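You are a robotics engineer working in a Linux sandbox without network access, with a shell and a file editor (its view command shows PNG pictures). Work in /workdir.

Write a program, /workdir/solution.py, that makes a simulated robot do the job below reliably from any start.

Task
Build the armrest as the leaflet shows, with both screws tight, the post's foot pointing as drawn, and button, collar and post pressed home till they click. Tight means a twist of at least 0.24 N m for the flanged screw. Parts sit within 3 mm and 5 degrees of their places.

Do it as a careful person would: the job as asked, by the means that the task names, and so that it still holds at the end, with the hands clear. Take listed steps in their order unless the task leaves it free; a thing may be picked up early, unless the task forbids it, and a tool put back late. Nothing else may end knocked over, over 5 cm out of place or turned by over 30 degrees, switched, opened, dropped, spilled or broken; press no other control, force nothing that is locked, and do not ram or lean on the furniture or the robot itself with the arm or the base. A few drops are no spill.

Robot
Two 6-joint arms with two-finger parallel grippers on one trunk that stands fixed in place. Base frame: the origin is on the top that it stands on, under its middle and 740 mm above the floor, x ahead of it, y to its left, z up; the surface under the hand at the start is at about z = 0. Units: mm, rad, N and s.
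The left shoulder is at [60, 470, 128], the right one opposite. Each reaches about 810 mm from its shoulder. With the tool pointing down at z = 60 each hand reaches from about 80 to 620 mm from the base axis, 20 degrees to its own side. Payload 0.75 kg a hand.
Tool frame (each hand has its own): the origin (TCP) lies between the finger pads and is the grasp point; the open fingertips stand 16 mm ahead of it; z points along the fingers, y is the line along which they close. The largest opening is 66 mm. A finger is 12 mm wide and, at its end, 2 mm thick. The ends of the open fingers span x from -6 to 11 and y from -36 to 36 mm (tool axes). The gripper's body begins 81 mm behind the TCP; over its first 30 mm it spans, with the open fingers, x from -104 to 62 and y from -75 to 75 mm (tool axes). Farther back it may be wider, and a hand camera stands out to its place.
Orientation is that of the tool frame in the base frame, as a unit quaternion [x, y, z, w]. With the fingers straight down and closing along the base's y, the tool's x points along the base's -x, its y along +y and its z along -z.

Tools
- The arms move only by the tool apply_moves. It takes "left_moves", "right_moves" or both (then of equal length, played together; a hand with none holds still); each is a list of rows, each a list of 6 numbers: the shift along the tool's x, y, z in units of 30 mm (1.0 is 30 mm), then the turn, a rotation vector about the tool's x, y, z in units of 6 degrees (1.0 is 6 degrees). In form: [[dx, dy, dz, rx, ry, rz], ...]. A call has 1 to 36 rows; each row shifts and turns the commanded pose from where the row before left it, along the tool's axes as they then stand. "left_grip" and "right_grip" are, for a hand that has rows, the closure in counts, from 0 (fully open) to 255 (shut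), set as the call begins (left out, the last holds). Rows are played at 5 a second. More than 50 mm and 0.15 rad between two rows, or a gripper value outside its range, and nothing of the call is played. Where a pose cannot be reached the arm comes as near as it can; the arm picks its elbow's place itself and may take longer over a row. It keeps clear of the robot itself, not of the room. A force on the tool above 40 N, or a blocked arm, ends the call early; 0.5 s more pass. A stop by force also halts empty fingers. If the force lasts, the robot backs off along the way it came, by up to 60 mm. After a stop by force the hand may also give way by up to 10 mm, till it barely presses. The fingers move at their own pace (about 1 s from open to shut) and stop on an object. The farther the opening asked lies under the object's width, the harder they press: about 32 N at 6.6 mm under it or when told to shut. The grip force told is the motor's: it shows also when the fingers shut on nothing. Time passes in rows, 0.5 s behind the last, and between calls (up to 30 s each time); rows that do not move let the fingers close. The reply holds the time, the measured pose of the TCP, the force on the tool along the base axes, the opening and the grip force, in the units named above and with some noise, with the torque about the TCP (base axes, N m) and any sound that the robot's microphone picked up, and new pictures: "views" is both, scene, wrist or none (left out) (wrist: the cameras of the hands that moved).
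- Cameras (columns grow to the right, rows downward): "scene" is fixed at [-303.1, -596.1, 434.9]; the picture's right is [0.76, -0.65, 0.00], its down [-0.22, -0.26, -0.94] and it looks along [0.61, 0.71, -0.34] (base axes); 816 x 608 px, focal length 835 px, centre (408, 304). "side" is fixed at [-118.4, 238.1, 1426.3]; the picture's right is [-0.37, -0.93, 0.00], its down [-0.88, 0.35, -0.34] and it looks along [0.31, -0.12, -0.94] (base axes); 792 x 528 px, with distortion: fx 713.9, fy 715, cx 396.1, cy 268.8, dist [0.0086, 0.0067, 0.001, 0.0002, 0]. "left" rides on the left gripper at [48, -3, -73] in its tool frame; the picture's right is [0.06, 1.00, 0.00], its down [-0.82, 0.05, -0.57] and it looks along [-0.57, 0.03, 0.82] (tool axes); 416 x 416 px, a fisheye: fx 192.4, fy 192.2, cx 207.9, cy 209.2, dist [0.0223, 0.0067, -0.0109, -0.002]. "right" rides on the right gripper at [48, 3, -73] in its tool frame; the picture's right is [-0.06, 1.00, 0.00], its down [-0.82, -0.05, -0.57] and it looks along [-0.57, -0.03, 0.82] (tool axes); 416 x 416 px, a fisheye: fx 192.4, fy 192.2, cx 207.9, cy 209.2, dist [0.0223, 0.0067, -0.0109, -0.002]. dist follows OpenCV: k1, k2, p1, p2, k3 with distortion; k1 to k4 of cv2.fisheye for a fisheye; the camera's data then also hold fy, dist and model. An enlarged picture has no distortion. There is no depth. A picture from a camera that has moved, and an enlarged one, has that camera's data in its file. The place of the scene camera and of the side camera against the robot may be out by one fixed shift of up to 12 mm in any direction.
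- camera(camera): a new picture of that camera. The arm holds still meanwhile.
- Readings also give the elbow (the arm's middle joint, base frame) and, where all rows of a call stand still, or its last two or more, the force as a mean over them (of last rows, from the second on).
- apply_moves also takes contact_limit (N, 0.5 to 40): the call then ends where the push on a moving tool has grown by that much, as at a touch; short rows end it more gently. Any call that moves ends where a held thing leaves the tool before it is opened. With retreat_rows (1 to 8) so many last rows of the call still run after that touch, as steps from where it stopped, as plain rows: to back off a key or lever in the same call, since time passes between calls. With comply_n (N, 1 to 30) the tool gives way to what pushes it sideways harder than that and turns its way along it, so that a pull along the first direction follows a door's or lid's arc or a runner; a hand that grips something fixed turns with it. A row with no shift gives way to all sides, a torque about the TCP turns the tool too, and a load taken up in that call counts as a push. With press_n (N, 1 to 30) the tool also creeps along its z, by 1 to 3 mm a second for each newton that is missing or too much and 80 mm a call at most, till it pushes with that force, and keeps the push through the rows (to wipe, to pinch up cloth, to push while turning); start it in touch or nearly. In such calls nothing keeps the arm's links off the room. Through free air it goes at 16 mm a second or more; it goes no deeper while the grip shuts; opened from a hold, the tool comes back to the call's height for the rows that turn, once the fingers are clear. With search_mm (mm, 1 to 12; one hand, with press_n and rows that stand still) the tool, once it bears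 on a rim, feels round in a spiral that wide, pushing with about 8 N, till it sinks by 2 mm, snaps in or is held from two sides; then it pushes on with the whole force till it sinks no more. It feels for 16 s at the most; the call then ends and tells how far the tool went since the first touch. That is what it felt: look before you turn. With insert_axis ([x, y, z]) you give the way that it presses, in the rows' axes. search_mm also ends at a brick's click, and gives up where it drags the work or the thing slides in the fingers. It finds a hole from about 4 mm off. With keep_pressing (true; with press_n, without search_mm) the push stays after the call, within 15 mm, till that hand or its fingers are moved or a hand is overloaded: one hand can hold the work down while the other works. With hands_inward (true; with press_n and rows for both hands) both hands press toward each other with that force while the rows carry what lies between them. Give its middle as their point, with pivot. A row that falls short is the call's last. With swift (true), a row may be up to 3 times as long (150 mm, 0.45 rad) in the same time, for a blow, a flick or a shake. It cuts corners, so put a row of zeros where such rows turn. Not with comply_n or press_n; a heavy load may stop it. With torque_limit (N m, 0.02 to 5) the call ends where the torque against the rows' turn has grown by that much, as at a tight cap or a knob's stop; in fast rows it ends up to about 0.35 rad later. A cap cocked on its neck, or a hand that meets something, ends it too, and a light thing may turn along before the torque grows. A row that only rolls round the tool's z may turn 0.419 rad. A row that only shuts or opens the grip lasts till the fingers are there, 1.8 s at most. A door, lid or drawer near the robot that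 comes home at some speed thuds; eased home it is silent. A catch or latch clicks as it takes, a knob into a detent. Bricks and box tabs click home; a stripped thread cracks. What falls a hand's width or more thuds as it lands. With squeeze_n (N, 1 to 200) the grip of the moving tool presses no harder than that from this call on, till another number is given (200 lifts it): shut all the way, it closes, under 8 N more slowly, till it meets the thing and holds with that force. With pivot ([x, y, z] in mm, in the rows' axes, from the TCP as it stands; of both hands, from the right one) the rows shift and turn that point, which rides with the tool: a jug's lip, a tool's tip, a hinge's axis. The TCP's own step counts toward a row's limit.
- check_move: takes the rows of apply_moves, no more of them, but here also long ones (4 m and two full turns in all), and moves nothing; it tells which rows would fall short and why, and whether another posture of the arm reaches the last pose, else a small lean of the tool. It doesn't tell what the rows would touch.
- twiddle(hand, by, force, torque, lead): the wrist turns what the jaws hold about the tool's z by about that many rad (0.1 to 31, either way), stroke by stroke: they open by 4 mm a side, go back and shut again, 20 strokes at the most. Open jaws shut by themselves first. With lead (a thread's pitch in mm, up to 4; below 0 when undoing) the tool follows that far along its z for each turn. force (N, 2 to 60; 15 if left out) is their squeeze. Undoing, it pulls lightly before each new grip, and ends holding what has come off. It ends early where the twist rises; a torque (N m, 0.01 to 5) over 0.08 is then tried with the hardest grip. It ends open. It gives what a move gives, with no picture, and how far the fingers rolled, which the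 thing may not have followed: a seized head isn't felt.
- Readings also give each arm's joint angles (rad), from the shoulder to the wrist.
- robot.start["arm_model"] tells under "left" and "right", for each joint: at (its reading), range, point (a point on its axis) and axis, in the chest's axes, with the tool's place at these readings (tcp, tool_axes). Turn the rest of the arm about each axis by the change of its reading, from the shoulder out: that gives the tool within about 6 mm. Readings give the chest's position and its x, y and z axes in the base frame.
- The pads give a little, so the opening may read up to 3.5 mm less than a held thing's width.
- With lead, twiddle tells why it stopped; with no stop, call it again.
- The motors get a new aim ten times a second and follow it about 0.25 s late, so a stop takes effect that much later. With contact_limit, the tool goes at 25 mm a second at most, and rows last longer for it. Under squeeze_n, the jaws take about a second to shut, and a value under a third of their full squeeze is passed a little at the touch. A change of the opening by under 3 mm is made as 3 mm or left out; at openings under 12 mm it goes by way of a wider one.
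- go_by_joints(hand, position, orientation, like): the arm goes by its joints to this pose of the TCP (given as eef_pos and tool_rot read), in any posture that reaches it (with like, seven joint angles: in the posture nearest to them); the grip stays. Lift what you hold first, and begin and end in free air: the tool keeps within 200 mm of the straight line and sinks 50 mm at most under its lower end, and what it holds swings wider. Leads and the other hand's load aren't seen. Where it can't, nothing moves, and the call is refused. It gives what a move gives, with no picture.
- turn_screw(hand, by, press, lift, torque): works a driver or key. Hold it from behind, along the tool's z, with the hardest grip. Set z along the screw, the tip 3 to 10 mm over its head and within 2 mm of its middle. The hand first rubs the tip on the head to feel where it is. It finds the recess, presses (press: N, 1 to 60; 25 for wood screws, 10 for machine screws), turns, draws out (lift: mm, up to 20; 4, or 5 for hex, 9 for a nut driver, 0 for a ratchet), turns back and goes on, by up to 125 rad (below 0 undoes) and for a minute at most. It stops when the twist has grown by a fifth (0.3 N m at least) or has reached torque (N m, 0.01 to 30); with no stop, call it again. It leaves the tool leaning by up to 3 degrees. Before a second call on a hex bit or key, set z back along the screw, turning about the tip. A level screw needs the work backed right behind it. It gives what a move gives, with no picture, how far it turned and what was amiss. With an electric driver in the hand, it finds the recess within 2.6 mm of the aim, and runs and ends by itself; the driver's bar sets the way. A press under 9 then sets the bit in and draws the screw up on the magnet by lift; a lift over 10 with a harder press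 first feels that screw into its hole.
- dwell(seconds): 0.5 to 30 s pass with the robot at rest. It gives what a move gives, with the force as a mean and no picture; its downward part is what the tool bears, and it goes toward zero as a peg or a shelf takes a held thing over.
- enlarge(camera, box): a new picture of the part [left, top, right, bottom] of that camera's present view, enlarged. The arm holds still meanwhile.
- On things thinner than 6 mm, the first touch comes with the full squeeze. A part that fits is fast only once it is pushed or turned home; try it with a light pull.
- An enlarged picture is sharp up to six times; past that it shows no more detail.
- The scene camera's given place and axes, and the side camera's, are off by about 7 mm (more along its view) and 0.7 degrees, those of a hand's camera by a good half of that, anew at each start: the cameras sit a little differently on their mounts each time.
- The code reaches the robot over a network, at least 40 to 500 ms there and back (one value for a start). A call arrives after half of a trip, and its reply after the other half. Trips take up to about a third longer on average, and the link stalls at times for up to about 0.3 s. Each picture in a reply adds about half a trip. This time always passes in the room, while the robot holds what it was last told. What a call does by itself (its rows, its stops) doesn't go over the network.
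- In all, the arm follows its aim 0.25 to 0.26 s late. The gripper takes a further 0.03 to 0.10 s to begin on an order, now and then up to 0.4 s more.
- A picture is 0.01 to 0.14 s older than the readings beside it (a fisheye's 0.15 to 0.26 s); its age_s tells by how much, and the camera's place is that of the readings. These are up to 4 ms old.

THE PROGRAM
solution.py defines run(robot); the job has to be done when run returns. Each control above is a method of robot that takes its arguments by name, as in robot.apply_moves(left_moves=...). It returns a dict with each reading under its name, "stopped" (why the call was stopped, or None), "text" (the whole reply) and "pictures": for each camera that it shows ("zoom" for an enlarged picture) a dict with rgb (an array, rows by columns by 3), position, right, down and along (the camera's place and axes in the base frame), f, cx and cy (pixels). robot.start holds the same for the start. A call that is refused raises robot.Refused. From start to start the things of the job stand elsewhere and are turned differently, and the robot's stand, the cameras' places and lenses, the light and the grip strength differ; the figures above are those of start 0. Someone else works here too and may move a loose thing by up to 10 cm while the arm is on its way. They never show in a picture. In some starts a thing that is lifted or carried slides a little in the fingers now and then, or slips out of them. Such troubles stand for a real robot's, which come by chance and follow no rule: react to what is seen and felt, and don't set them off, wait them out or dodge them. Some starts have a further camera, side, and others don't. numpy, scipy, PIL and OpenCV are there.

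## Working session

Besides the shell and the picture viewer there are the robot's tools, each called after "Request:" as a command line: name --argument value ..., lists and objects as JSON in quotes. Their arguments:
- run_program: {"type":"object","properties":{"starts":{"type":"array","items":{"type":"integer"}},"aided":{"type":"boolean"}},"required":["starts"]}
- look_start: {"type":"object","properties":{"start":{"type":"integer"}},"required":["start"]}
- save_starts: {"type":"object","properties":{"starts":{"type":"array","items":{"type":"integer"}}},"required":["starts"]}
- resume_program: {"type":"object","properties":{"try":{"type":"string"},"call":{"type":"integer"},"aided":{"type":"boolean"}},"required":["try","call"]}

Start 0 reads:
time_s: 0.0
left_eef_pos: [315.2, 163.0, 255.0]
left_tool_rot: [0.001, 1.0, 0.004, -0.003]
left_force: [0.2, -0.5, -0.4]
left_wrist_torque: [0.02, 0.02, 0.0]
left_gripper_width: 66.0
left_gripper_force: 0.0
left_joint angles: [0.878, 0.148, 0.0, 1.292, 0.0, 1.712, 0.876]
left_elbow: [125.9, 390.1, 415.9]
right_eef_pos: [320.9, -149.3, 230.7]
right_tool_rot: [-0.001, 1.0, -0.002, -0.004]
right_force: [0.6, -0.7, 0.2]
right_wrist_torque: [-0.03, 0.01, -0.01]
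right_gripper_width: 66.0
right_gripper_force: 0.0
right_joint angles: [0.887, 0.192, 0.0, 1.312, 0.003, 1.644, 0.883]
right_elbow: [133.1, -380.1, 411.0]
chest position: [0.1, 0.3, 128.1]
chest axes: [[1.0, -0.0002, 0.0], [0.0002, 1.0, 0.0], [0.0, 0.0, 1.0]]
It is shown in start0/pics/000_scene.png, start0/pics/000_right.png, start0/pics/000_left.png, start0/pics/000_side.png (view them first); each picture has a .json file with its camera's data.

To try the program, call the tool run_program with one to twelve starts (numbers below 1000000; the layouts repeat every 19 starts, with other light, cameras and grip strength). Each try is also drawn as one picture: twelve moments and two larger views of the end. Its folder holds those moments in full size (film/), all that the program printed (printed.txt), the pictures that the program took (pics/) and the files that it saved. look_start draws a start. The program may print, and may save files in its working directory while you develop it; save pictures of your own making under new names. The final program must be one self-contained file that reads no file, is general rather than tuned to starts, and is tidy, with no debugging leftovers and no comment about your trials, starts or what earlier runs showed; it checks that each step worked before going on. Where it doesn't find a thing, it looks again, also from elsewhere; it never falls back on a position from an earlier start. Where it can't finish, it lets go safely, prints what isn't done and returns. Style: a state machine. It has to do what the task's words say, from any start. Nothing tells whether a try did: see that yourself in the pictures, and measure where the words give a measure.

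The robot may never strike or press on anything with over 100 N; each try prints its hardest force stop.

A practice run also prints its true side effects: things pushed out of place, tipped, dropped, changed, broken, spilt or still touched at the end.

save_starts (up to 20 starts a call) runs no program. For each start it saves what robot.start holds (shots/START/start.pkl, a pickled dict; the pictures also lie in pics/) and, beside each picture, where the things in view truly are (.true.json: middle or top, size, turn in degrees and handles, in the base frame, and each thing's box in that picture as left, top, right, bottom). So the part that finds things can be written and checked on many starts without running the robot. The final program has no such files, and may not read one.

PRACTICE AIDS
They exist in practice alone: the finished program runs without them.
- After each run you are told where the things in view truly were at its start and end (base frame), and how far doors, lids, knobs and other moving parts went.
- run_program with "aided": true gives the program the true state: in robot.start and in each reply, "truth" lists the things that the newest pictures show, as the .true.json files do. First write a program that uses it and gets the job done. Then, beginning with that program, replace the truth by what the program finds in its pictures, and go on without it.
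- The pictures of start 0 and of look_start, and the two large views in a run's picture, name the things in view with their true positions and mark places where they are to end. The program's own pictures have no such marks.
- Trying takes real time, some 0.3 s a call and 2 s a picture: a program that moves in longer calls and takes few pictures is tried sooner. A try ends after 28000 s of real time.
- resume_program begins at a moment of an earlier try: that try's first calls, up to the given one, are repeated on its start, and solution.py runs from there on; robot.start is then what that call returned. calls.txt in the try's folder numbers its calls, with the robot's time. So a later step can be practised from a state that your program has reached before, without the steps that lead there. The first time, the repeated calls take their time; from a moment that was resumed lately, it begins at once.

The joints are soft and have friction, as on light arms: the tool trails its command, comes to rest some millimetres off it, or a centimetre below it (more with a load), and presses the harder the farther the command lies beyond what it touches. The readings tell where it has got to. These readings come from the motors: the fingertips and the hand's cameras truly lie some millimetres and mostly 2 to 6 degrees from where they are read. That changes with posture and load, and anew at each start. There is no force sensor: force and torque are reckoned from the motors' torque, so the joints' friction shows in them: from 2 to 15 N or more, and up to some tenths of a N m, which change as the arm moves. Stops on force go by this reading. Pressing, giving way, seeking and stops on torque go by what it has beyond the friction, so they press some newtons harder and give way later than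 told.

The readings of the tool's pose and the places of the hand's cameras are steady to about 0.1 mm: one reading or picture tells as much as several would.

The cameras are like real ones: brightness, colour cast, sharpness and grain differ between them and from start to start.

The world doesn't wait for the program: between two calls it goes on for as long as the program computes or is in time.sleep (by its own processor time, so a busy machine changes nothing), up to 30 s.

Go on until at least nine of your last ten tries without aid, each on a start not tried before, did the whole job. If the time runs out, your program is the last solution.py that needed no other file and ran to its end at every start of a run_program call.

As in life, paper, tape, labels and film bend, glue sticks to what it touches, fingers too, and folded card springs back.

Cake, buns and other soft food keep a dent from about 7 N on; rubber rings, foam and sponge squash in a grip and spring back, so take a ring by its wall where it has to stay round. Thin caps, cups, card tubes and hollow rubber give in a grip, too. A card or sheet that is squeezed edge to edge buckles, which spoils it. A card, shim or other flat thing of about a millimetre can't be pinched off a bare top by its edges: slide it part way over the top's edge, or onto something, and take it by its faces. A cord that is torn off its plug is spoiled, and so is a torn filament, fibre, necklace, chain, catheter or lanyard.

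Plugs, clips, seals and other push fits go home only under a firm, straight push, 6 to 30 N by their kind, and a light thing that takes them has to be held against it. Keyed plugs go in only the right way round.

```bash
cd /workdir; ls -laR . | head -50; nproc; free -g; python3 -c "import numpy, scipy, cv2, PIL; print(numpy.__version__, scipy.__version__, cv2.__version__, PIL.__version__)"
```

```text
.:
total 16
drwxr-xr-x  4 agent agent 4096 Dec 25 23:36 .
drwxr-xr-x 22 root  root  4096 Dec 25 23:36 ..
drwxr-xr-x  2 agent agent 4096 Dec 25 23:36 pics
drwxr-xr-x  3 agent agent 4096 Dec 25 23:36 start0

./pics:
total 8
drwxr-xr-x 2 agent agent 4096 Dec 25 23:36 .
drwxr-xr-x 4 agent agent 4096 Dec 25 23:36 ..

./start0:
total 12
drwxr-xr-x 3 agent agent 4096 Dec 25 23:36 .
drwxr-xr-x 4 agent agent 4096 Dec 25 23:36 ..
drwxr-xr-x 2 agent agent 4096 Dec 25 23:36 pics

./start0/pics:
total 1796
drwxr-xr-x 2 agent agent   4096 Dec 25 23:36 .
drwxr-xr-x 3 agent agent   4096 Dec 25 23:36 ..
-rw-r--r-- 1 agent agent    271 Jan  1  1970 000_left.json
-rw-r--r-- 1 agent agent 251891 Jan  1  1970 000_left.png
-rw-r--r-- 1 agent agent    273 Jan  1  1970 000_right.json
-rw-r--r-- 1 agent agent 235425 Jan  1  1970 000_right.png
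-rw-r--r-- 1 agent agent    195 Jan  1  1970 000_scene.json
-rw-r--r-- 1 agent agent 753711 Jan  1  1970 000_scene.png
-rw-r--r-- 1 agent agent    271 Jan  1  1970 000_side.json
-rw-r--r-- 1 agent agent 565162 Jan  1  1970 000_side.png
2
               total        used        free      shared  buff/cache   available
Mem:               3           0           3           0           0           3
Swap:              0           0           0
2.3.5 1.16.1 4.12.0 12.3.0
```

View /workdir/start0/pics/000_scene.png

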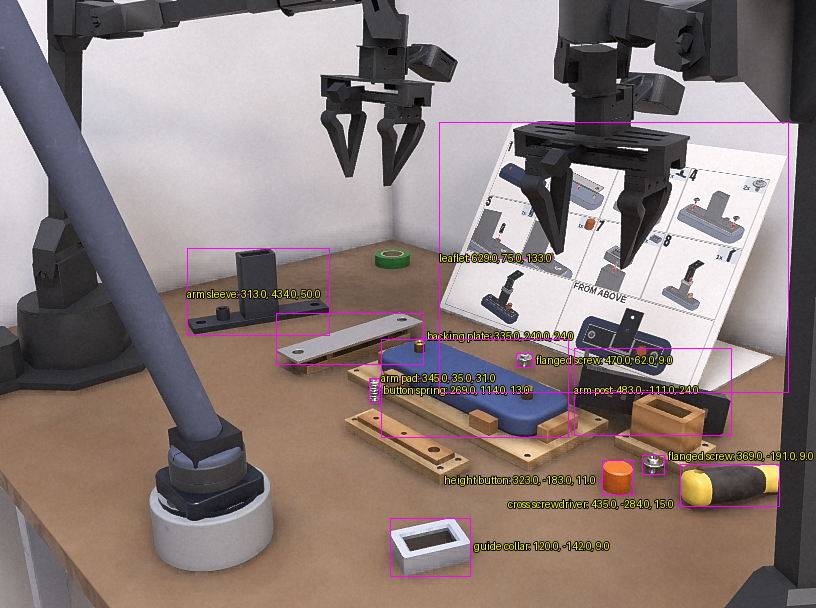

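View /workdir/start0/pics/000_right.png

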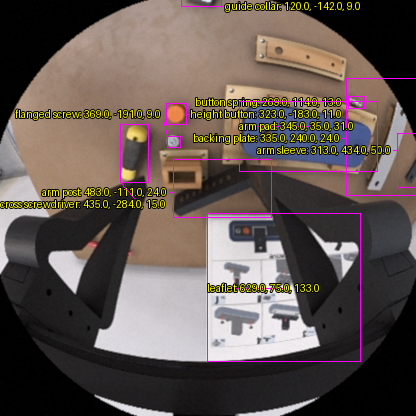

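View /workdir/start0/pics/000_left.png

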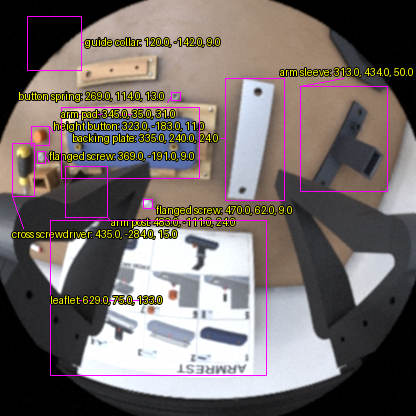

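View /workdir/start0/pics/000_side.png

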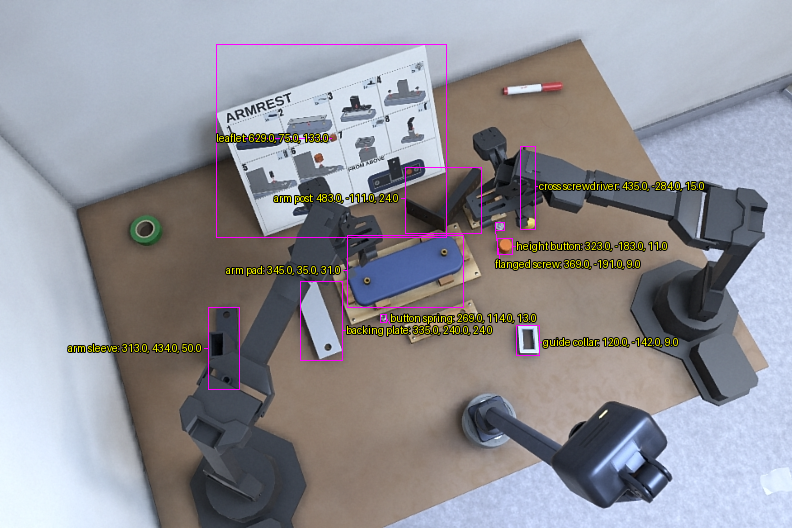

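Request:
save_starts --starts '[0,1,2,3,4,5,6,7,8,9,10,11,12,13,14,15,16,17,18]'

```text
shots/0: start.pkl, pics/000_scene.true.json, pics/000_right.true.json, pics/000_left.true.json, pics/000_side.true.json
shots/1: start.pkl, pics/000_scene.true.json, pics/000_right.true.json, pics/000_left.true.json, pics/000_side.true.json
shots/2: start.pkl, pics/000_scene.true.json, pics/000_right.true.json, pics/000_left.true.json, pics/000_side.true.json
shots/3: start.pkl, pics/000_scene.true.json, pics/000_right.true.json, pics/000_left.true.json, pics/000_side.true.json
shots/4: start.pkl, pics/000_scene.true.json, pics/000_right.true.json, pics/000_left.true.json, pics/000_side.true.json
shots/5: start.pkl, pics/000_scene.true.json, pics/000_right.true.json, pics/000_left.true.json, pics/000_side.true.json
shots/6: start.pkl, pics/000_scene.true.json, pics/000_right.true.json, pics/000_left.true.json, pics/000_side.true.json
shots/7: start.pkl, pics/000_scene.true.json, pics/000_right.true.json, pics/000_left.true.json, pics/000_side.true.json
shots/8: start.pkl, pics/000_scene.true.json, pics/000_right.true.json, pics/000_left.true.json, pics/000_side.true.json
shots/9: start.pkl, pics/000_scene.true.json, pics/000_right.true.json, pics/000_left.true.json, pics/000_side.true.json
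shots/10: start.pkl, pics/000_scene.true.json, pics/000_right.true.json, pics/000_left.true.json, pics/000_side.true.json
shots/11: start.pkl, pics/000_scene.true.json, pics/000_right.true.json, pics/000_left.true.json, pics/000_side.true.json
shots/12: start.pkl, pics/000_scene.true.json, pics/000_right.true.json, pics/000_left.true.json, pics/000_side.true.json
shots/13: start.pkl, pics/000_scene.true.json, pics/000_right.true.json, pics/000_left.true.json, pics/000_side.true.json
shots/14: start.pkl, pics/000_scene.true.json, pics/000_right.true.json, pics/000_left.true.json, pics/000_side.true.json
shots/15: start.pkl, pics/000_scene.true.json, pics/000_right.true.json, pics/000_left.true.json, pics/000_side.true.json
shots/16: start.pkl, pics/000_scene.true.json, pics/000_right.true.json, pics/000_left.true.json, pics/000_side.true.json
shots/17: start.pkl, pics/000_scene.true.json, pics/000_right.true.json, pics/000_left.true.json, pics/000_side.true.json
shots/18: start.pkl, pics/000_scene.true.json, pics/000_right.true.json, pics/000_left.true.json, pics/000_side.true.json
```

```bash
cd /workdir; cat start0/pics/*.json; ls -R shots | head -40
```

```text
{"position": [268.2, 158.9, 329.0], "right": [-0.0576, 0.9983, 0.0082], "down": [0.8202, 0.0427, 0.5705], "along": [0.5692, 0.0396, -0.8213], "f": 192.4, "cx": 207.9, "cy": 209.2, "fy": 192.2, "dist": [0.0223, 0.0067, -0.0109, -0.002], "model": "fisheye", "age_s": 0.182}{"position": [274.0, -145.0, 303.9], "right": [0.0585, 0.9982, -0.0055], "down": [0.8212, -0.045, 0.5689], "along": [0.5676, -0.0377, -0.8224], "f": 192.4, "cx": 207.9, "cy": 209.2, "fy": 192.2, "dist": [0.0223, 0.0067, -0.0109, -0.002], "model": "fisheye", "age_s": 0.204}{"position": [-303.1, -596.1, 434.9], "right": [0.759, -0.6511, 0.0], "down":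 [-0.2193, -0.2556, -0.9416], "along": [0.613, 0.7147, -0.3368], "f": 835.2, "cx": 408.0, "cy": 304.0, "age_s": 0.026}{"position": [-118.4, 238.1, 1426.3], "right": [-0.3702, -0.929, 0.0], "down": [-0.875, 0.3486, -0.336], "along": [0.3121, -0.1244, -0.9419], "f": 713.9, "cx": 396.1, "cy": 268.8, "fy": 715.0, "dist": [0.0086, 0.0067, 0.001, 0.0002, 0], "model": "radial", "age_s": 0.052}shots:
0
1
10
11
12
13
14
15
16
17
18
2
3
4
5
6
7
8
9

shots/0:
pics
start.pkl

shots/0/pics:
000_left.json
000_left.png
000_left.true.json
000_right.json
000_right.png
000_right.true.json
000_scene.json
000_scene.png
000_scene.true.json
000_side.json
000_side.png
000_side.true.json

shots/1:
```

```bash
cd /workdir; python3 -c "
import pickle, json
d=pickle.load(open('shots/0/start.pkl','rb'))
for k,v in d.items():
    if k=='pictures':
        for c,p in v.items(): print(c,{a:(b if a!='rgb' else b.shape) for a,b in p.items()})
    else: print(k, repr(v))
"; cat shots/0/pics/000_side.true.json; echo; cat shots/0/pics/000_scene.true.json
```

```text
stopped None
text 'time_s: 0.0\nleft_eef_pos: [315.2, 163.0, 255.0]\nleft_tool_rot: [0.001, 1.0, 0.004, -0.003]\nleft_force: [0.2, -0.5, -0.4]\nleft_wrist_torque: [0.02, 0.02, 0.0]\nleft_gripper_width: 66.0\nleft_gripper_force: 0.0\nleft_joint angles: [0.878, 0.148, 0.0, 1.292, 0.0, 1.712, 0.876]\nleft_elbow: [125.9, 390.1, 415.9]\nright_eef_pos: [320.9, -149.3, 230.7]\nright_tool_rot: [-0.001, 1.0, -0.002, -0.004]\nright_force: [0.6, -0.7, 0.2]\nright_wrist_torque: [-0.03, 0.01, -0.01]\nright_gripper_width: 66.0\nright_gripper_force: 0.0\nright_joint angles: [0.887, 0.192, 0.0, 1.312, 0.003, 1.644, 0.883]\nright_elbow: [133.1, -380.1, 411.0]\nchest position: [0.1, 0.3, 128.1]\nchest axes: [[1.0, -0.0002, 0.0], [0.0002, 1.0, 0.0], [0.0, 0.0,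 1.0]]'
time_s 0.0
left_eef_pos [315.2, 163.0, 255.0]
left_tool_rot [0.001, 1.0, 0.004, -0.003]
left_force [0.2, -0.5, -0.4]
left_wrist_torque [0.02, 0.02, 0.0]
left_gripper_width 66.0
left_gripper_force 0.0
left_joint angles [0.878, 0.148, 0.0, 1.292, 0.0, 1.712, 0.876]
left_elbow [125.9, 390.1, 415.9]
right_eef_pos [320.9, -149.3, 230.7]
right_tool_rot [-0.001, 1.0, -0.002, -0.004]
right_force [0.6, -0.7, 0.2]
right_wrist_torque [-0.03, 0.01, -0.01]
right_gripper_width 66.0
right_gripper_force 0.0
right_joint angles [0.887, 0.192, 0.0, 1.312, 0.003, 1.644, 0.883]
right_elbow [133.1, -380.1, 411.0]
chest position [0.1, 0.3, 128.1]
chest axes [[1.0, -0.0002, 0.0], [0.0002, 1.0, 0.0], [0.0, 0.0, 1.0]]
scene {'position': array([-303.1, -596.1,  434.9]), 'right': array([ 0.759 , -0.6511,  0.    ]), 'down': array([-0.2193, -0.2556, -0.9416]), 'along': array([ 0.613 ,  0.7147, -0.3368]), 'f': 835.2, 'cx': 408.0, 'cy': 304.0, 'age_s': 0.026, 'rgb': (608, 816, 3)}
right {'position': array([ 274. , -145. ,  303.9]), 'right': array([ 0.0585,  0.9982, -0.0055]), 'down': array([ 0.8212, -0.045 ,  0.5689]), 'along': array([ 0.5676, -0.0377, -0.8224]), 'f': 192.4, 'cx': 207.9, 'cy': 209.2, 'fy': 192.2, 'dist': array([ 0.0223,  0.0067, -0.0109, -0.002 ]), 'model': 'fisheye', 'age_s': 0.204, 'rgb': (416, 416, 3)}
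left {'position': array([268.2, 158.9, 329. ]), 'right': array([-0.0576,  0.9983,  0.0082]), 'down': array([0.8202, 0.0427, 0.5705]), 'along': array([ 0.5692,  0.0396, -0.8213]), 'f': 192.4, 'cx': 207.9, 'cy': 209.2, 'fy': 192.2, 'dist': array([ 0.0223,  0.0067, -0.0109, -0.002 ]), 'model': 'fisheye', 'age_s': 0.182, 'rgb': (416, 416, 3)}
side {'position': array([-118.4,  238.1, 1426.3]), 'right': array([-0.3702, -0.929 ,  0.    ]), 'down': array([-0.875 ,  0.3486, -0.336 ]), 'along': array([ 0.3121, -0.1244, -0.9419]), 'f': 713.9, 'cx': 396.1, 'cy': 268.8, 'fy': 715.0, 'dist': array([0.0086, 0.0067, 0.001 , 0.0002, 0.    ]), 'model': 'radial', 'age_s': 0.052, 'rgb': (528, 792, 3)}
arm_model {'left': {'at': [0.8779, 0.14923, 0.0, 1.29154, -0.00017, 1.71147, 0.87633], 'range': [[-3.05433, 3.05433], [-1.81514, 1.22173], [0.0, 0.0], [0.03491, 3.10669], [-3.05433, 3.05433], [-1.8326, 2.19911], [-3.05433, 3.05433]], 'point': [[60.0, 470.0, -48.0], [60.0, 470.0, 0.0], [60.0, 470.0, 0.0], [126.1, 390.4, 287.9], [252.8, 237.8, 313.8], [316.1, 161.5, 326.7], [315.4, 162.4, 222.0]], 'axis': [[0.0, 0.0, -1.0], [0.7694, 0.6388, 0.0], [0.0, 0.0, 0.0], [0.7694, 0.6388, 0.0], [-0.6334, 0.7629, -0.1296], [0.7694, 0.6388, 0.0001], [0.0068, -0.0083, 0.9999]], 'slides': [False, False, False, False, False, False, False], 'tcp': [314.9, 163.2, 127.0], 'tool_axes': [[-1.0, 0.0007, 0.006], [0.0008, 1.0, 0.0083], [-0.006, 0.0083, -0.9999]]}, 'right': {'at': [0.88645, 0.19268, 0.0, 1.31336, 0.00367, 1.64445, 0.88331], 'range': [[-3.05433, 3.05433], [-1.81514, 1.22173], [0.0, 0.0], [0.03491, 3.10669], [-3.05433, 3.05433], [-1.8326, 2.19911], [-3.05433, 3.05433]], 'point': [[60.0, -470.0, -48.0], [60.0, -470.0, 0.0], [60.0, -470.0, 0.0], [133.3, -380.2, 283.1], [259.4, -225.6, 296.0], [322.5, -148.3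, 302.5], [321.6, -148.7, 197.8]], 'axis': [[0.0, 0.0, 1.0], [-0.7748, 0.6322, 0.0], [0.0, 0.0, 0.0], [-0.7748, 0.6322, 0.0], [0.6309, 0.7732, 0.0648], [-0.775, 0.632, 0.0037], [-0.0085, -0.0045, -1.0]], 'slides': [False, False, False, False, False, False, False], 'tcp': [320.9, -149.2, 102.8], 'tool_axes': [[-1.0, -0.0026, 0.0077], [-0.0026, 1.0, -0.0045], [-0.0077, -0.0045, -1.0]]}}
{"time_s": 0.0, "things": [{"name": "backing plate", "centre": [335.0, 240.0, 24.0], "size": [204.0, 48.0, 4.0], "yaw": 0.0, "tilt": 0, "foot_top_z": [22.0, 26.0], "box": [300, 281, 342, 360]}, {"name": "arm sleeve", "centre": [313.0, 434.0, 50.0], "size": [200.0, 42.0, 100.0], "yaw": 164.0, "tilt": 0, "foot_top_z": [0.0, 100.0], "box": [208, 307, 239, 389]}, {"name": "button spring", "centre": [269.0, 114.0, 13.0], "size": [11.0, 11.0, 26.0], "yaw": -168.0, "tilt": 0, "foot_top_z": [0.0, 26.0], "box": [380, 314, 386, 322]}, {"name": "flanged screw", "centre": [470.0, 62.0, 9.0], "size": [20.0, 20.0, 17.0], "yaw": 33.0, "tilt": 0, "foot_top_z": [0.0, 17.0]}, {"name": "flanged screw", "centre": [369.0, -191.0, 9.0], "size": [20.0, 20.0, 17.0], "yaw": -156.0, "tilt": 0, "foot_top_z": [0.0, 17.0], "box": [495, 222, 504, 230]}, {"name": "height button", "centre": [323.0, -183.0, 11.0], "size": [27.0, 27.0, 22.0], "yaw": -7.0, "tilt": 0, "foot_top_z": [0.0, 22.0], "box": [497, 238, 512, 254]}, {"name": "guide collar", "centre": [120.0, -142.0, 9.0], "size": [58.0, 38.0, 17.0], "yaw": 159.0, "tilt": 0, "foot_top_z": [0.0, 17.0], "box": [516, 325, 539, 355]}, {"name": "arm post", "centre": [483.0, -111.0, 24.0], "size": [48.0, 97.0, 155.0], "yaw": 1.0, "tilt": 83, "foot_top_z": [-19.0, 66.0], "box": [405, 167, 481, 233]}, {"name": "arm pad", "centre": [345.0, 35.0, 31.0], "size": [240.0, 85.0, 38.0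], "yaw": -90.0, "tilt": 0, "foot_top_z": [12.0, 50.0], "box": [347, 235, 463, 307]}, {"name": "cross screwdriver", "centre": [435.0, -284.0, 15.0], "size": [204.0, 34.0, 31.0], "yaw": -24.0, "tilt": 0, "foot_top_z": [0.0, 31.0], "handles": [[383.0, -261.0, 15.0]], "box": [520, 146, 535, 229]}, {"name": "leaflet", "centre": [629.0, 75.0, 133.0], "size": [420.0, 193.0, 265.0], "yaw": -90.0, "tilt": 0, "foot_top_z": [0.0, 265.0], "box": [216, 44, 446, 237]}]}
{"time_s": 0.0, "things": [{"name": "backing plate", "centre": [335.0, 240.0, 24.0], "size": [204.0, 48.0, 4.0], "yaw": 0.0, "tilt": 0, "foot_top_z": [22.0, 26.0], "box": [276, 313, 423, 364]}, {"name": "arm sleeve", "centre": [313.0, 434.0, 50.0], "size": [200.0, 42.0, 100.0], "yaw": 164.0, "tilt": 0, "foot_top_z": [0.0, 100.0], "box": [187, 248, 329, 335]}, {"name": "button spring", "centre": [269.0, 114.0, 13.0], "size": [11.0, 11.0, 26.0], "yaw": -168.0, "tilt": 0, "foot_top_z": [0.0, 26.0], "box": [369, 378, 379, 402]}, {"name": "flanged screw", "centre": [470.0, 62.0, 9.0], "size": [20.0, 20.0, 17.0], "yaw": 33.0, "tilt": 0, "foot_top_z": [0.0, 17.0], "box": [516, 353, 532, 367]}, {"name": "flanged screw", "centre": [369.0, -191.0, 9.0], "size": [20.0, 20.0, 17.0], "yaw": -156.0, "tilt": 0, "foot_top_z": [0.0, 17.0], "box": [642, 455, 664, 474]}, {"name": "height button", "centre": [323.0, -183.0, 11.0], "size": [27.0, 27.0, 22.0], "yaw": -7.0, "tilt": 0, "foot_top_z": [0.0, 22.0], "box": [602, 460, 633, 495]}, {"name": "guide collar", "centre": [120.0, -142.0, 9.0], "size": [58.0, 38.0, 17.0], "yaw": 159.0, "tilt": 0, "foot_top_z": [0.0, 17.0], "box": [390, 518, 470, 576]}, {"name": "arm post", "centre": [483.0, -111.0, 24.0], "size": [48.0, 97.0, 155.0], "yaw": 1.0, "tilt": 83, "foot_top_z": [-19.0, 66.0], "box":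 [574, 348, 731, 435]}, {"name": "arm pad", "centre": [345.0, 35.0, 31.0], "size": [240.0, 85.0, 38.0], "yaw": -90.0, "tilt": 0, "foot_top_z": [12.0, 50.0], "box": [381, 339, 568, 437]}, {"name": "cross screwdriver", "centre": [435.0, -284.0, 15.0], "size": [204.0, 34.0, 31.0], "yaw": -24.0, "tilt": 0, "foot_top_z": [0.0, 31.0], "handles": [[383.0, -261.0, 15.0]], "box": [680, 464, 779, 506]}, {"name": "leaflet", "centre": [629.0, 75.0, 133.0], "size": [420.0, 193.0, 265.0], "yaw": -90.0, "tilt": 0, "foot_top_z": [0.0, 265.0], "box": [439, 122, 788, 392]}]}
```

View /workdir/shots/0/pics/000_scene.png

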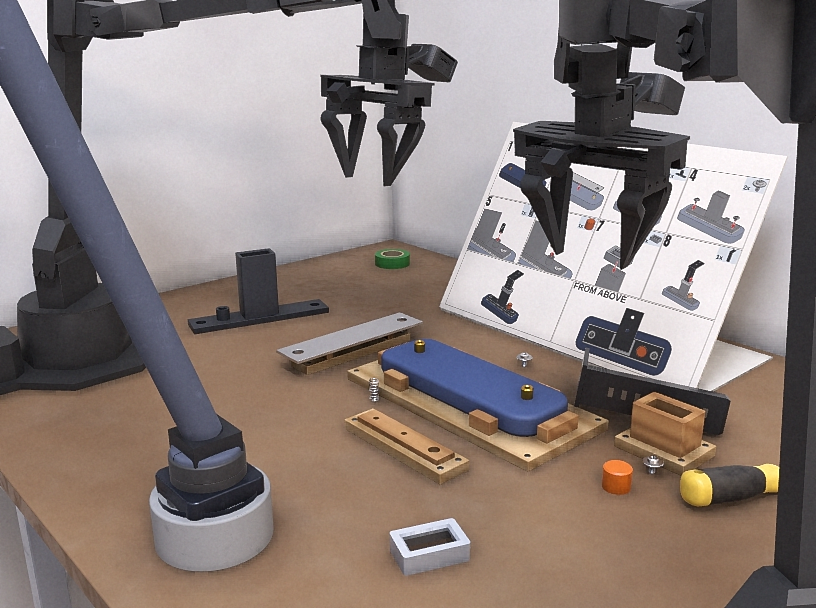

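```bash
cd /workdir; mkdir -p tmp; cat > tools_montage.py <<'E'
import sys
from PIL import Image, ImageDraw
def montage(files, out, cols, scale=1.0, labels=None):
    ims=[Image.open(f).convert('RGB') for f in files]
    ims=[i.resize((int(i.width*scale),int(i.height*scale)),Image.LANCZOS) for i in ims]
    w=max(i.width for i in ims); h=max(i.height for i in ims)
    rows=(len(ims)+cols-1)//cols
    M=Image.new('RGB',(w*cols,h*rows))
    d=ImageDraw.Draw(M)
    for k,i in enumerate(ims):
        M.paste(i,((k%cols)*w,(k//cols)*h))
        d.text(((k%cols)*w+3,(k//cols)*h+3),labels[k] if labels else files[k][-28:],fill=(255,255,0))
    M.save(out)
if __name__=='__main__':
    montage(sys.argv[4:],sys.argv[1],int(sys.argv[2]),float(sys.argv[3]))
E
python3 tools_montage.py tmp/m1.png 3 0.75 shots/{1,2,3,4,5,6,7,8,9}/pics/000_scene.png
python3 tools_montage.py tmp/m2.png 3 0.75 shots/{10,11,12,13,14,15,16,17,18}/pics/000_scene.png
python3 - <<'E'
import json,glob
for s in range(19):
    T={}
    for f in glob.glob(f'shots/{s}/pics/*.true.json'):
        for t in json.load(open(f))['things']:
            T[(t['name'],tuple(t['centre']))]=t
    print('start',s)
    print('   '+'; '.join(f"{k[0]} {tuple(int(x) for x in k[1])} y{t['yaw']:.0f} t{t['tilt']}" for k,t in sorted(T.items())))
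E
```

```text
start 0
   arm pad (345, 35, 31) y-90 t0; arm post (483, -111, 24) y1 t83; arm sleeve (313, 434, 50) y164 t0; backing plate (335, 240, 24) y0 t0; button spring (269, 114, 13) y-168 t0; cross screwdriver (435, -284, 15) y-24 t0; flanged screw (369, -191, 9) y-156 t0; flanged screw (470, 62, 9) y33 t0; guide collar (120, -142, 9) y159 t0; height button (323, -183, 11) y-7 t0; leaflet (629, 75, 133) y-90 t0
start 1
   arm pad (395, 35, 31) y-90 t0; arm post (519, 18, 39) y96 t100; arm sleeve (324, 425, 50) y60 t0; backing plate (385, 240, 24) y0 t0; button spring (245, -217, 13) y121 t0; cross screwdriver (447, -292, 15) y-13 t0; flanged screw (234, 2, 9) y-16 t180; flanged screw (237, -148, 9) y-43 t0; guide collar (487, -4, 13) y98 t10; height button (298, 108, 11) y76 t0; leaflet (676, 78, 133) y-88 t0
start 2
   arm pad (395, -15, 31) y-90 t0; arm post (496, -161, 30) y0 t92; arm sleeve (447, 333, 50) y39 t0; backing plate (385, 190, 24) y0 t0; button spring (217, -179, 13) y-179 t0; cross screwdriver (360, -314, 15) y15 t0; flanged screw (246, -75, 9) y45 t0; flanged screw (517, 106, 9) y122 t0; guide collar (174, -11, 9) y-44 t0; height button (283, -167, 11) y-50 t0; leaflet (679, 25, 133) y-90 t0
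start 3
   arm pad (395, 35, 31) y-90 t0; arm post (235, 43, 30) y-180 t82; arm sleeve (417, 375, 50) y-14 t0; backing plate (385, 240, 24) y0 t0; button spring (283, -184, 13) y31 t0; cross screwdriver (293, -279, 15) y-8 t0; flanged screw (238, -49, 9) y122 t0; flanged screw (366, -143, 9) y36 t0; guide collar (618, -181, 9) y-34 t0; height button (161, -61, 11) y169 t0; leaflet (649, 149, 133) y-87 t0
start 4
   arm pad (295, -15, 31) y-90 t0; arm post (383, -106, 28) y65 t84; arm sleeve (308, 362, 50) y-91 t0; backing plate (285, 190, 24) y0 t0; button spring (378, 61, 13) y-119 t0; cross screwdriver (229, -346, 15) y-38 t0; flanged screw (182, 285, 9) y-163 t0; flanged screw (186, -55, 21) y-118 t0; guide collar (200, -210, 9) y-11 t0; height button (127, -68, 11) y-128 t0; insulating tape (585, 465, 10) y-90 t0; leaflet (579, 25, 133) y-90 t0
start 5
   arm pad (395, -15, 31) y-90 t0; arm post (530, -230, 22) y90 t88; arm sleeve (369, 276, 50) y-173 t0; backing plate (385, 190, 24) y0 t0; button spring (256, 92, 13) y65 t0; cross screwdriver (334, -333, 15) y-12 t0; flanged screw (179, -163, 9) y-77 t0; flanged screw (274, -255, 9) y138 t0; guide collar (530, -139, 9) y66 t0; height button (286, 44, 11) y-114 t0; leaflet (666, 50, 133) y-86 t0
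start 6
   arm pad (395, -15, 31) y-90 t0; arm post (450, -253, 41) y-139 t91; arm sleeve (466, 344, 50) y16 t0; backing plate (385, 190, 24) y0 t0; button spring (536, -183, 13) y-151 t0; cross screwdriver (375, -325, 15) y-1 t1; flanged screw (260, -254, 9) y17 t0; flanged screw (308, -79, 6) y-98 t57; guide collar (523, -29, 9) y-34 t0; height button (253, -135, 11) y-132 t0; leaflet (679, 25, 133) y-90 t0
start 7
   arm pad (395, -15, 31) y-90 t0; arm post (503, -185, 22) y125 t88; arm sleeve (459, 363, 50) y-100 t0; backing plate (385, 190, 24) y0 t0; button spring (265, -142, 13) y66 t0; cross screwdriver (379, -355, 15) y17 t0; flanged screw (294, 109, 9) y53 t0; flanged screw (430, -167, 9) y-127 t0; guide collar (328, -210, 9) y-95 t0; height button (228, -52, 11) y-90 t0; leaflet (679, 25, 133) y-90 t0
start 8
   arm pad (395, -15, 31) y-90 t0; arm post (270, -148, 22) y93 t88; arm sleeve (450, 358, 50) y84 t0; backing plate (385, 190, 24) y0 t0; button spring (281, 97, 13) y-64 t0; cross screwdriver (379, -345, 15) y-36 t0; flanged screw (279, 260, 9) y-27 t0; flanged screw (315, -45, 9) y142 t0; guide collar (143, 41, 9) y-53 t0; height button (316, 4, 11) y-121 t0; leaflet (647, 126, 133) y-86 t0
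start 9
   arm pad (345, 85, 31) y-90 t0; arm post (403, -144, 22) y-82 t88; arm sleeve (336, 374, 50) y179 t0; backing plate (335, 290, 24) y0 t0; button spring (481, 67, 13) y84 t0; cross screwdriver (325, -226, 15) y-4 t0; flanged screw (192, -148, 9) y110 t0; flanged screw (454, 152, 9) y-2 t0; guide collar (141, -27, 9) y25 t0; height button (466, 1, 11) y-86 t0; leaflet (614, 115, 133) y-93 t0
start 10
   arm pad (395, -15, 31) y-90 t0; arm post (198, -41, 32) y-172 t96; arm sleeve (449, 352, 50) y156 t0; backing plate (385, 190, 24) y0 t0; button spring (274, -137, 5) y180 t90; cross screwdriver (443, -296, 15) y-9 t0; flanged screw (289, 65, 9) y-40 t0; flanged screw (296, -73, 9) y71 t0; guide collar (510, -116, 9) y0 t0; height button (526, 70, 11) y-34 t0; leaflet (677, 17, 133) y-89 t0
start 11
   arm pad (395, -15, 31) y-90 t0; arm post (573, -335, 22) y-178 t88; arm sleeve (461, 349, 50) y-53 t0; backing plate (385, 190, 24) y0 t0; button spring (239, -140, 13) y174 t0; cross screwdriver (416, -344, 15) y6 t0; flanged screw (269, 108, 9) y-114 t0; flanged screw (466, -77, 9) y-71 t0; guide collar (194, -204, 9) y-27 t0; height button (377, -181, 11) y74 t0; leaflet (684, -8, 133) y-84 t0
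start 12
   arm pad (395, -15, 31) y-90 t0; arm post (473, -205, 22) y105 t88; arm sleeve (278, 370, 50) y4 t0; backing plate (385, 190, 24) y0 t0; button spring (475, 32, 5) y90 t90; cross screwdriver (316, -358, 15) y4 t0; flanged screw (286, 275, 9) y-22 t0; flanged screw (469, -17, 9) y66 t0; guide collar (124, -84, 9) y155 t0; height button (541, -282, 11) y25 t0; leaflet (677, 85, 133) y-91 t0
start 13
   arm pad (395, -15, 31) y-90 t0; arm post (501, -211, 31) y-62 t95; arm sleeve (280, 327, 50) y-25 t0; backing plate (385, 190, 24) y0 t0; button spring (196, -232, 13) y-23 t0; cross screwdriver (284, -300, 15) y7 t0; flanged screw (198, -82, 9) y35 t0; flanged screw (526, 23, 9) y92 t0; guide collar (494, -100, 9) y158 t0; height button (376, -209, 11) y-43 t0; leaflet (679, 25, 133) y-90 t0
start 14
   arm pad (345, 35, 31) y-90 t0; arm post (345, -182, 22) y-10 t88; arm sleeve (260, 414, 50) y-91 t0; backing plate (335, 240, 24) y0 t0; button spring (180, 134, 13) y175 t0; cross screwdriver (430, -302, 15) y7 t0; flanged screw (453, -28, 9) y58 t0; flanged screw (482, -91, 9) y-131 t0; guide collar (469, 63, 9) y142 t0; height button (144, 20, 11) y59 t0; leaflet (629, 75, 133) y-90 t0
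start 15
   arm pad (395, 35, 31) y-90 t0; arm post (185, -189, 22) y99 t88; arm sleeve (335, 400, 50) y-145 t0; backing plate (385, 240, 24) y0 t0; button spring (316, 97, 5) y-92 t90; cross screwdriver (379, -281, 15) y11 t0; flanged screw (171, -90, 9) y-101 t0; flanged screw (412, -201, 9) y87 t0; guide collar (153, 61, 9) y-69 t0; height button (352, -135, 11) y-161 t0; leaflet (639, -30, 133) y-93 t0
start 16
   arm pad (345, 35, 31) y-90 t0; arm post (433, 23, 29) y15 t88; arm sleeve (345, 418, 50) y-88 t0; backing plate (335, 240, 24) y0 t0; button spring (277, -190, 13) y46 t0; cross screwdriver (448, -235, 15) y27 t0; flanged screw (159, -22, 9) y92 t0; flanged screw (506, -44, 9) y-107 t0; guide collar (443, -101, 9) y82 t0; height button (498, -88, 11) y-179 t0; leaflet (629, 75, 133) y-90 t0
start 17
   arm pad (345, 35, 31) y-90 t0; arm post (480, -63, 29) y12 t88; arm sleeve (360, 360, 50) y161 t0; backing plate (335, 240, 24) y0 t0; button spring (226, -84, 13) y-170 t0; cross screwdriver (456, -301, 15) y12 t0; flanged screw (152, 136, 9) y-168 t0; flanged screw (268, 136, 9) y-17 t0; guide collar (153, -214, 9) y99 t0; height button (513, -217, 11) y-42 t0; leaflet (619, 101, 133) y-87 t0
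start 18
   arm pad (395, -15, 31) y-90 t0; arm post (510, -82, 28) y6 t88; arm sleeve (267, 312, 50) y139 t0; backing plate (385, 190, 24) y0 t0; button spring (426, -206, 13) y52 t0; cross screwdriver (445, -321, 15) y23 t0; flanged screw (316, -246, 9) y-73 t0; flanged screw (484, 107, 9) y68 t0; guide collar (121, -143, 9) y-117 t0; height button (248, -135, 11) y157 t0; leaflet (679, 25, 133) y-90 t0
```

View /workdir/tmp/m1.png

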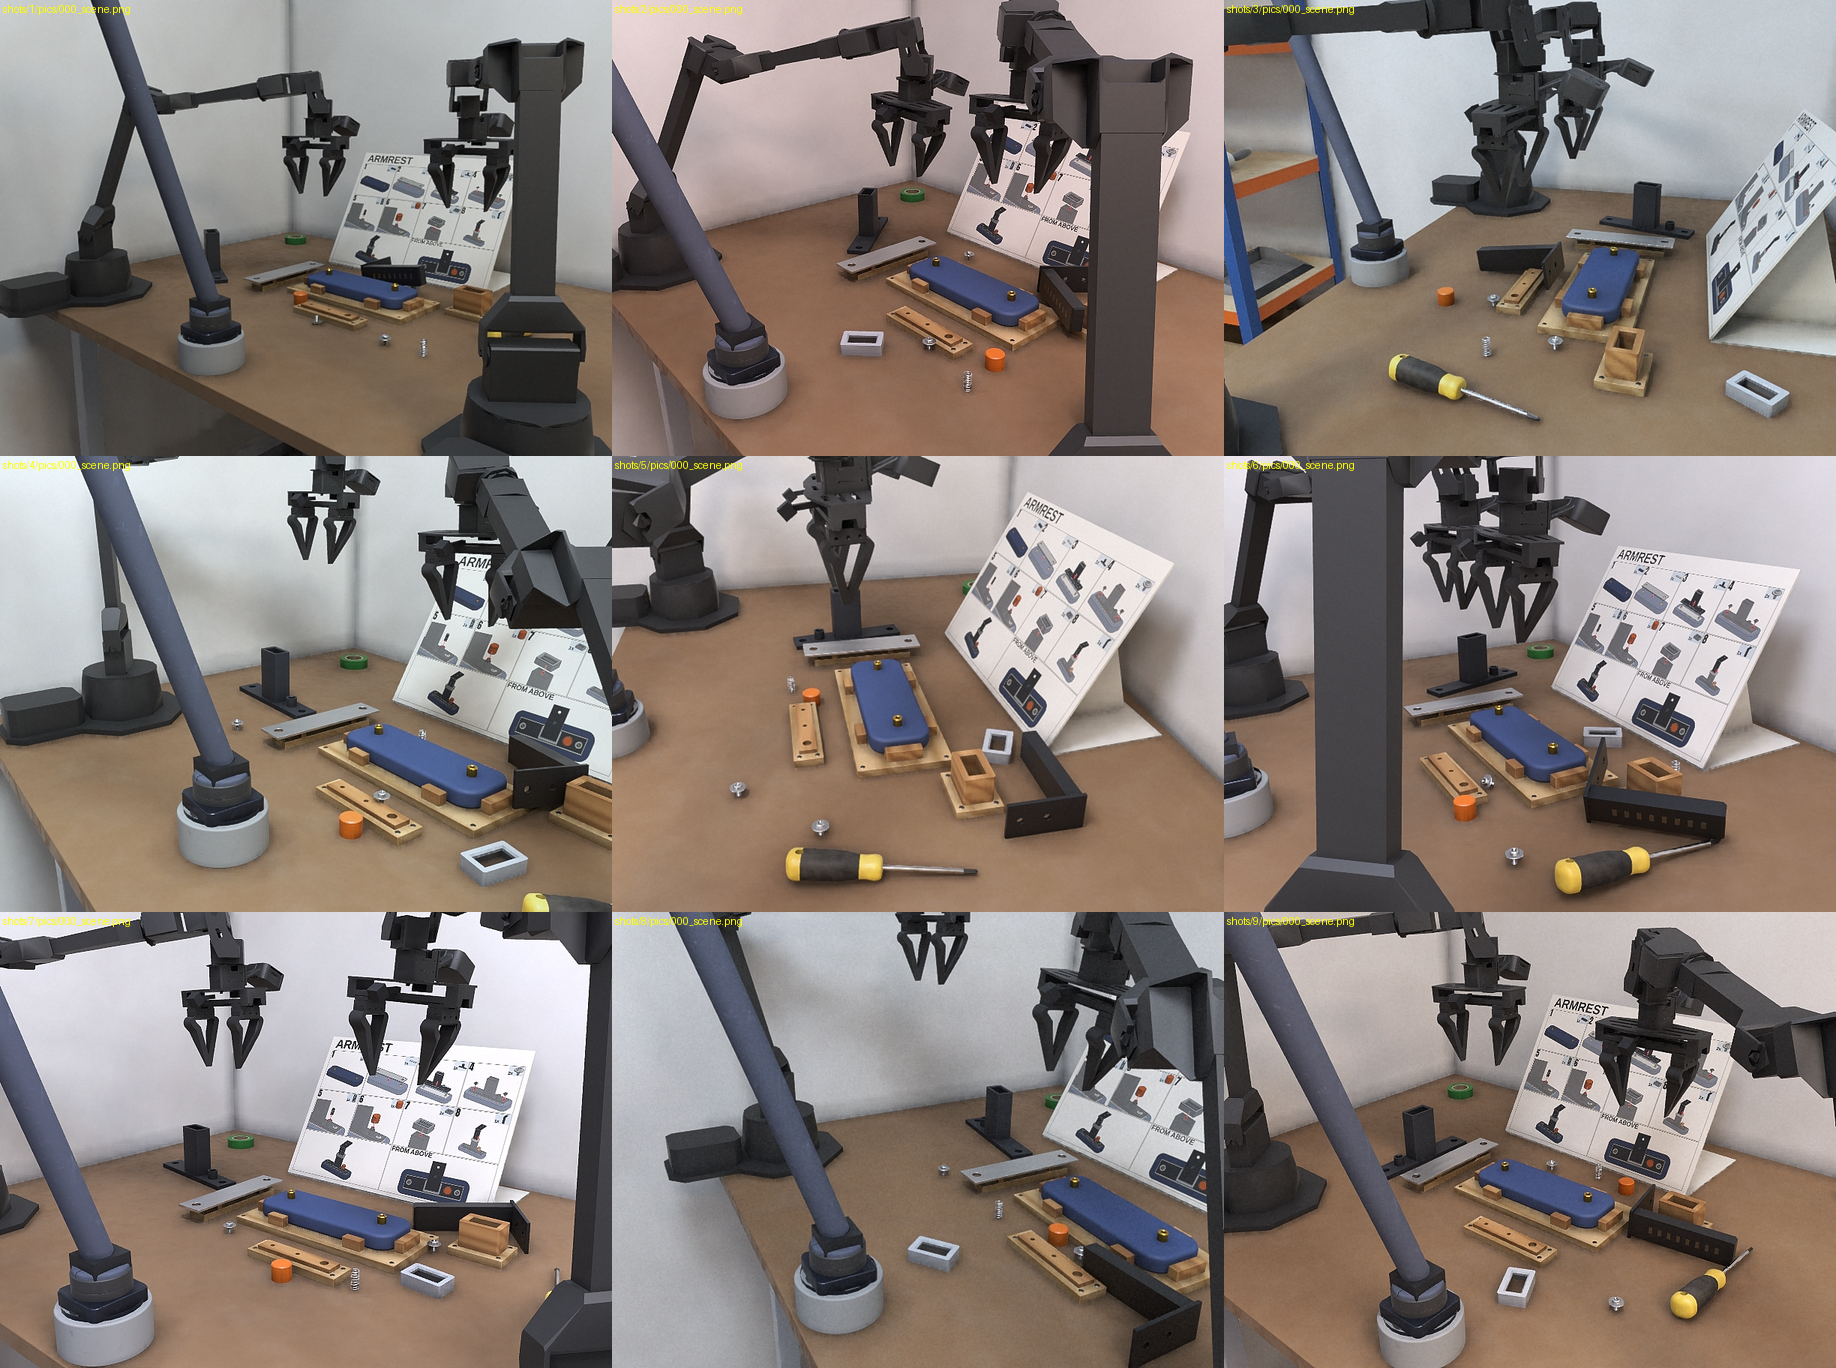

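View /workdir/tmp/m2.png

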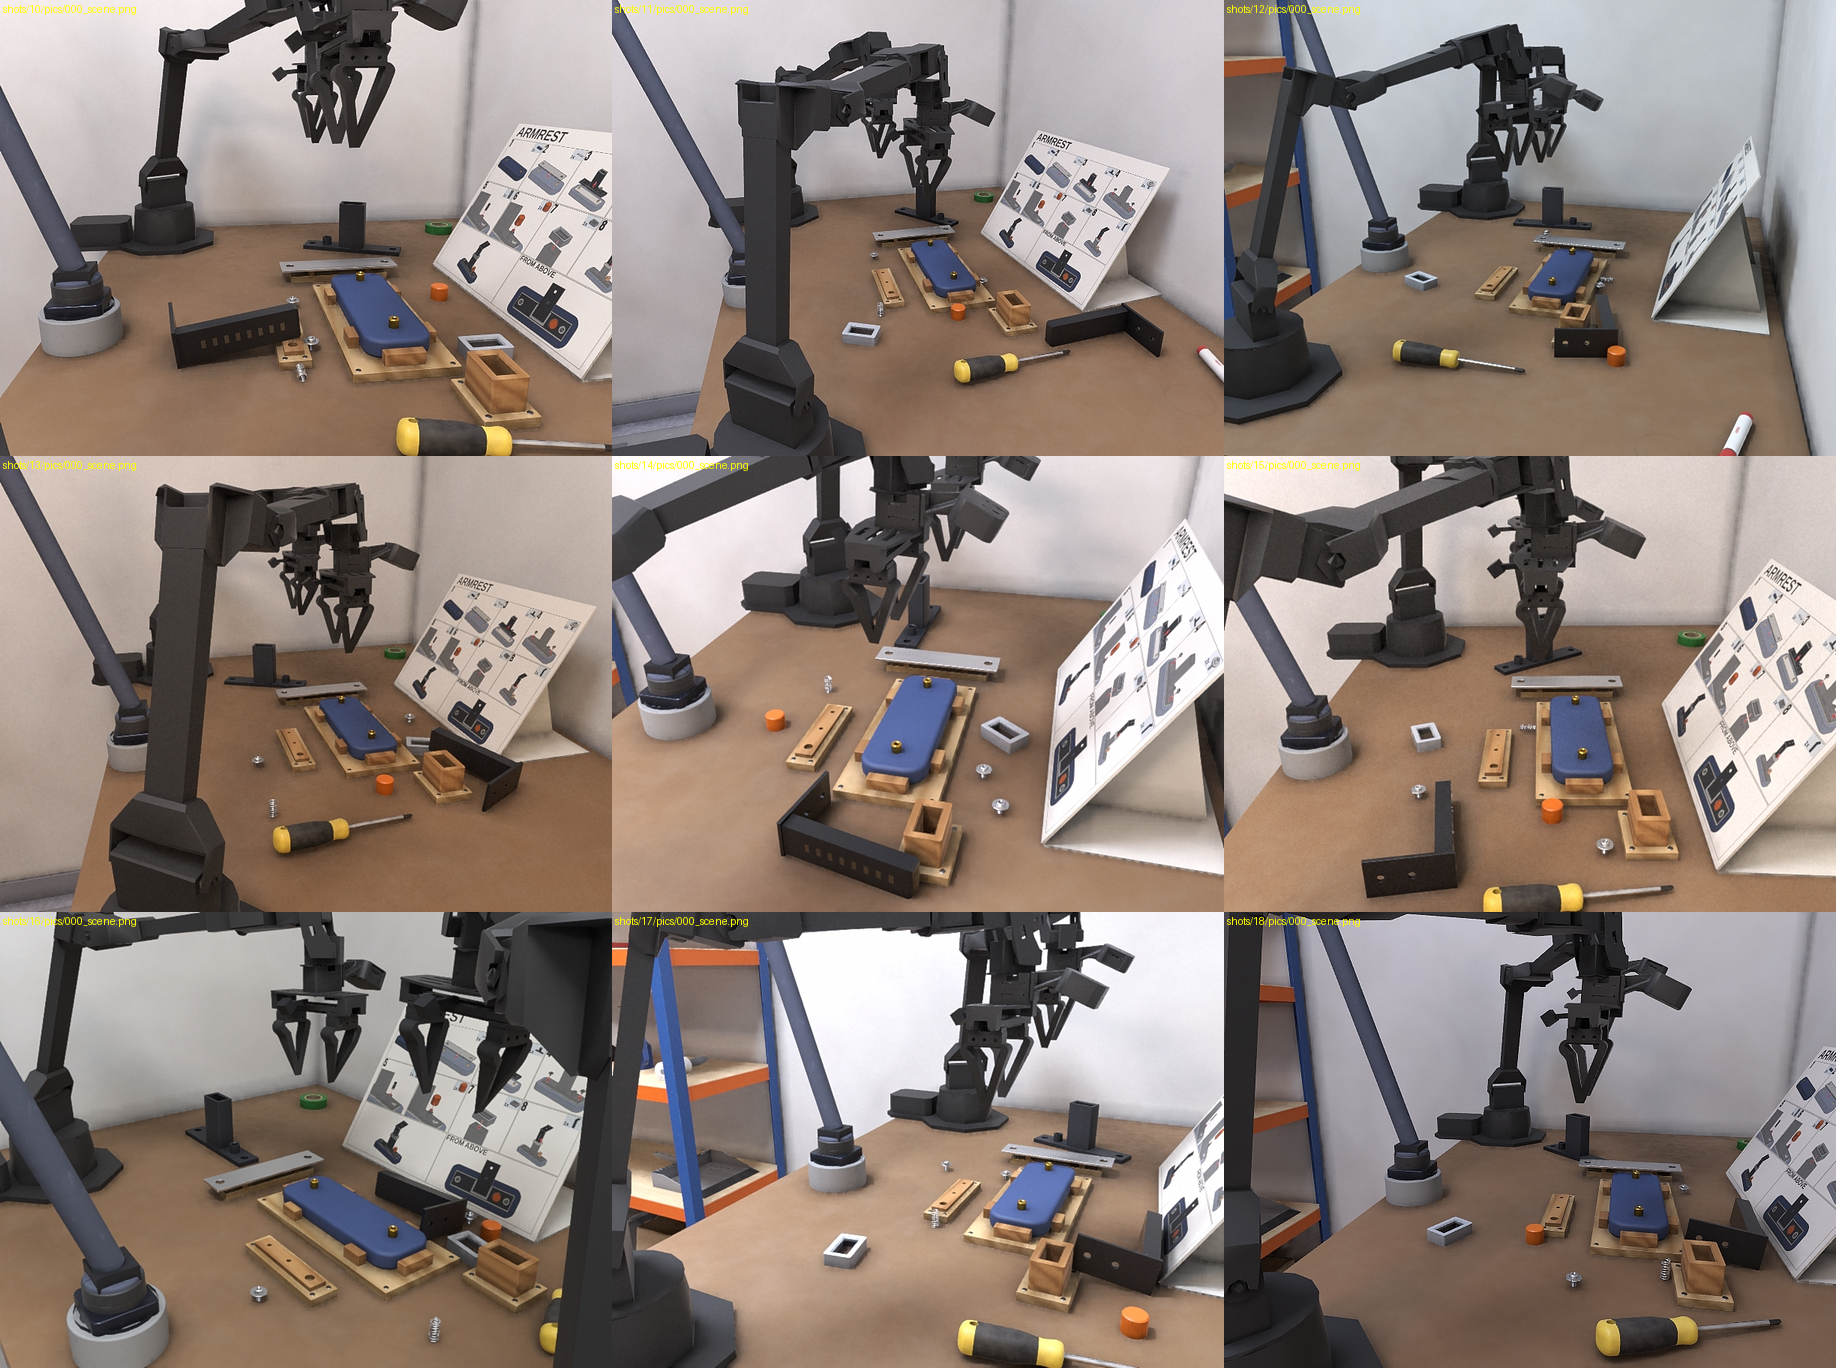

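```bash
cd /workdir; cat > solution.py <<'E'
import os, sys, time
import numpy as np
def run(robot):
    print(os.getcwd(), os.listdir('.'), sys.version, os.cpu_count())
    print([m for m in dir(robot) if not m.startswith('_')])
    r=robot.apply_moves(left_moves=[[0,0,-1,0,0,0]]*5,right_moves=[[0,0,-1,0,0,0]]*5)
    print(r['text'])
    for box in ([380,160,720,410],[420,170,570,282],[550,180,700,292],[400,235,550,347],[520,245,670,357],[385,290,535,402],[520,300,670,412]):
        r=robot.enlarge(camera='scene',box=box)
        print({k:(v if k!='rgb' else v.shape) for k,v in r['pictures']['zoom'].items()})
    print(r['text'])
E
```

```text
(no output)
```

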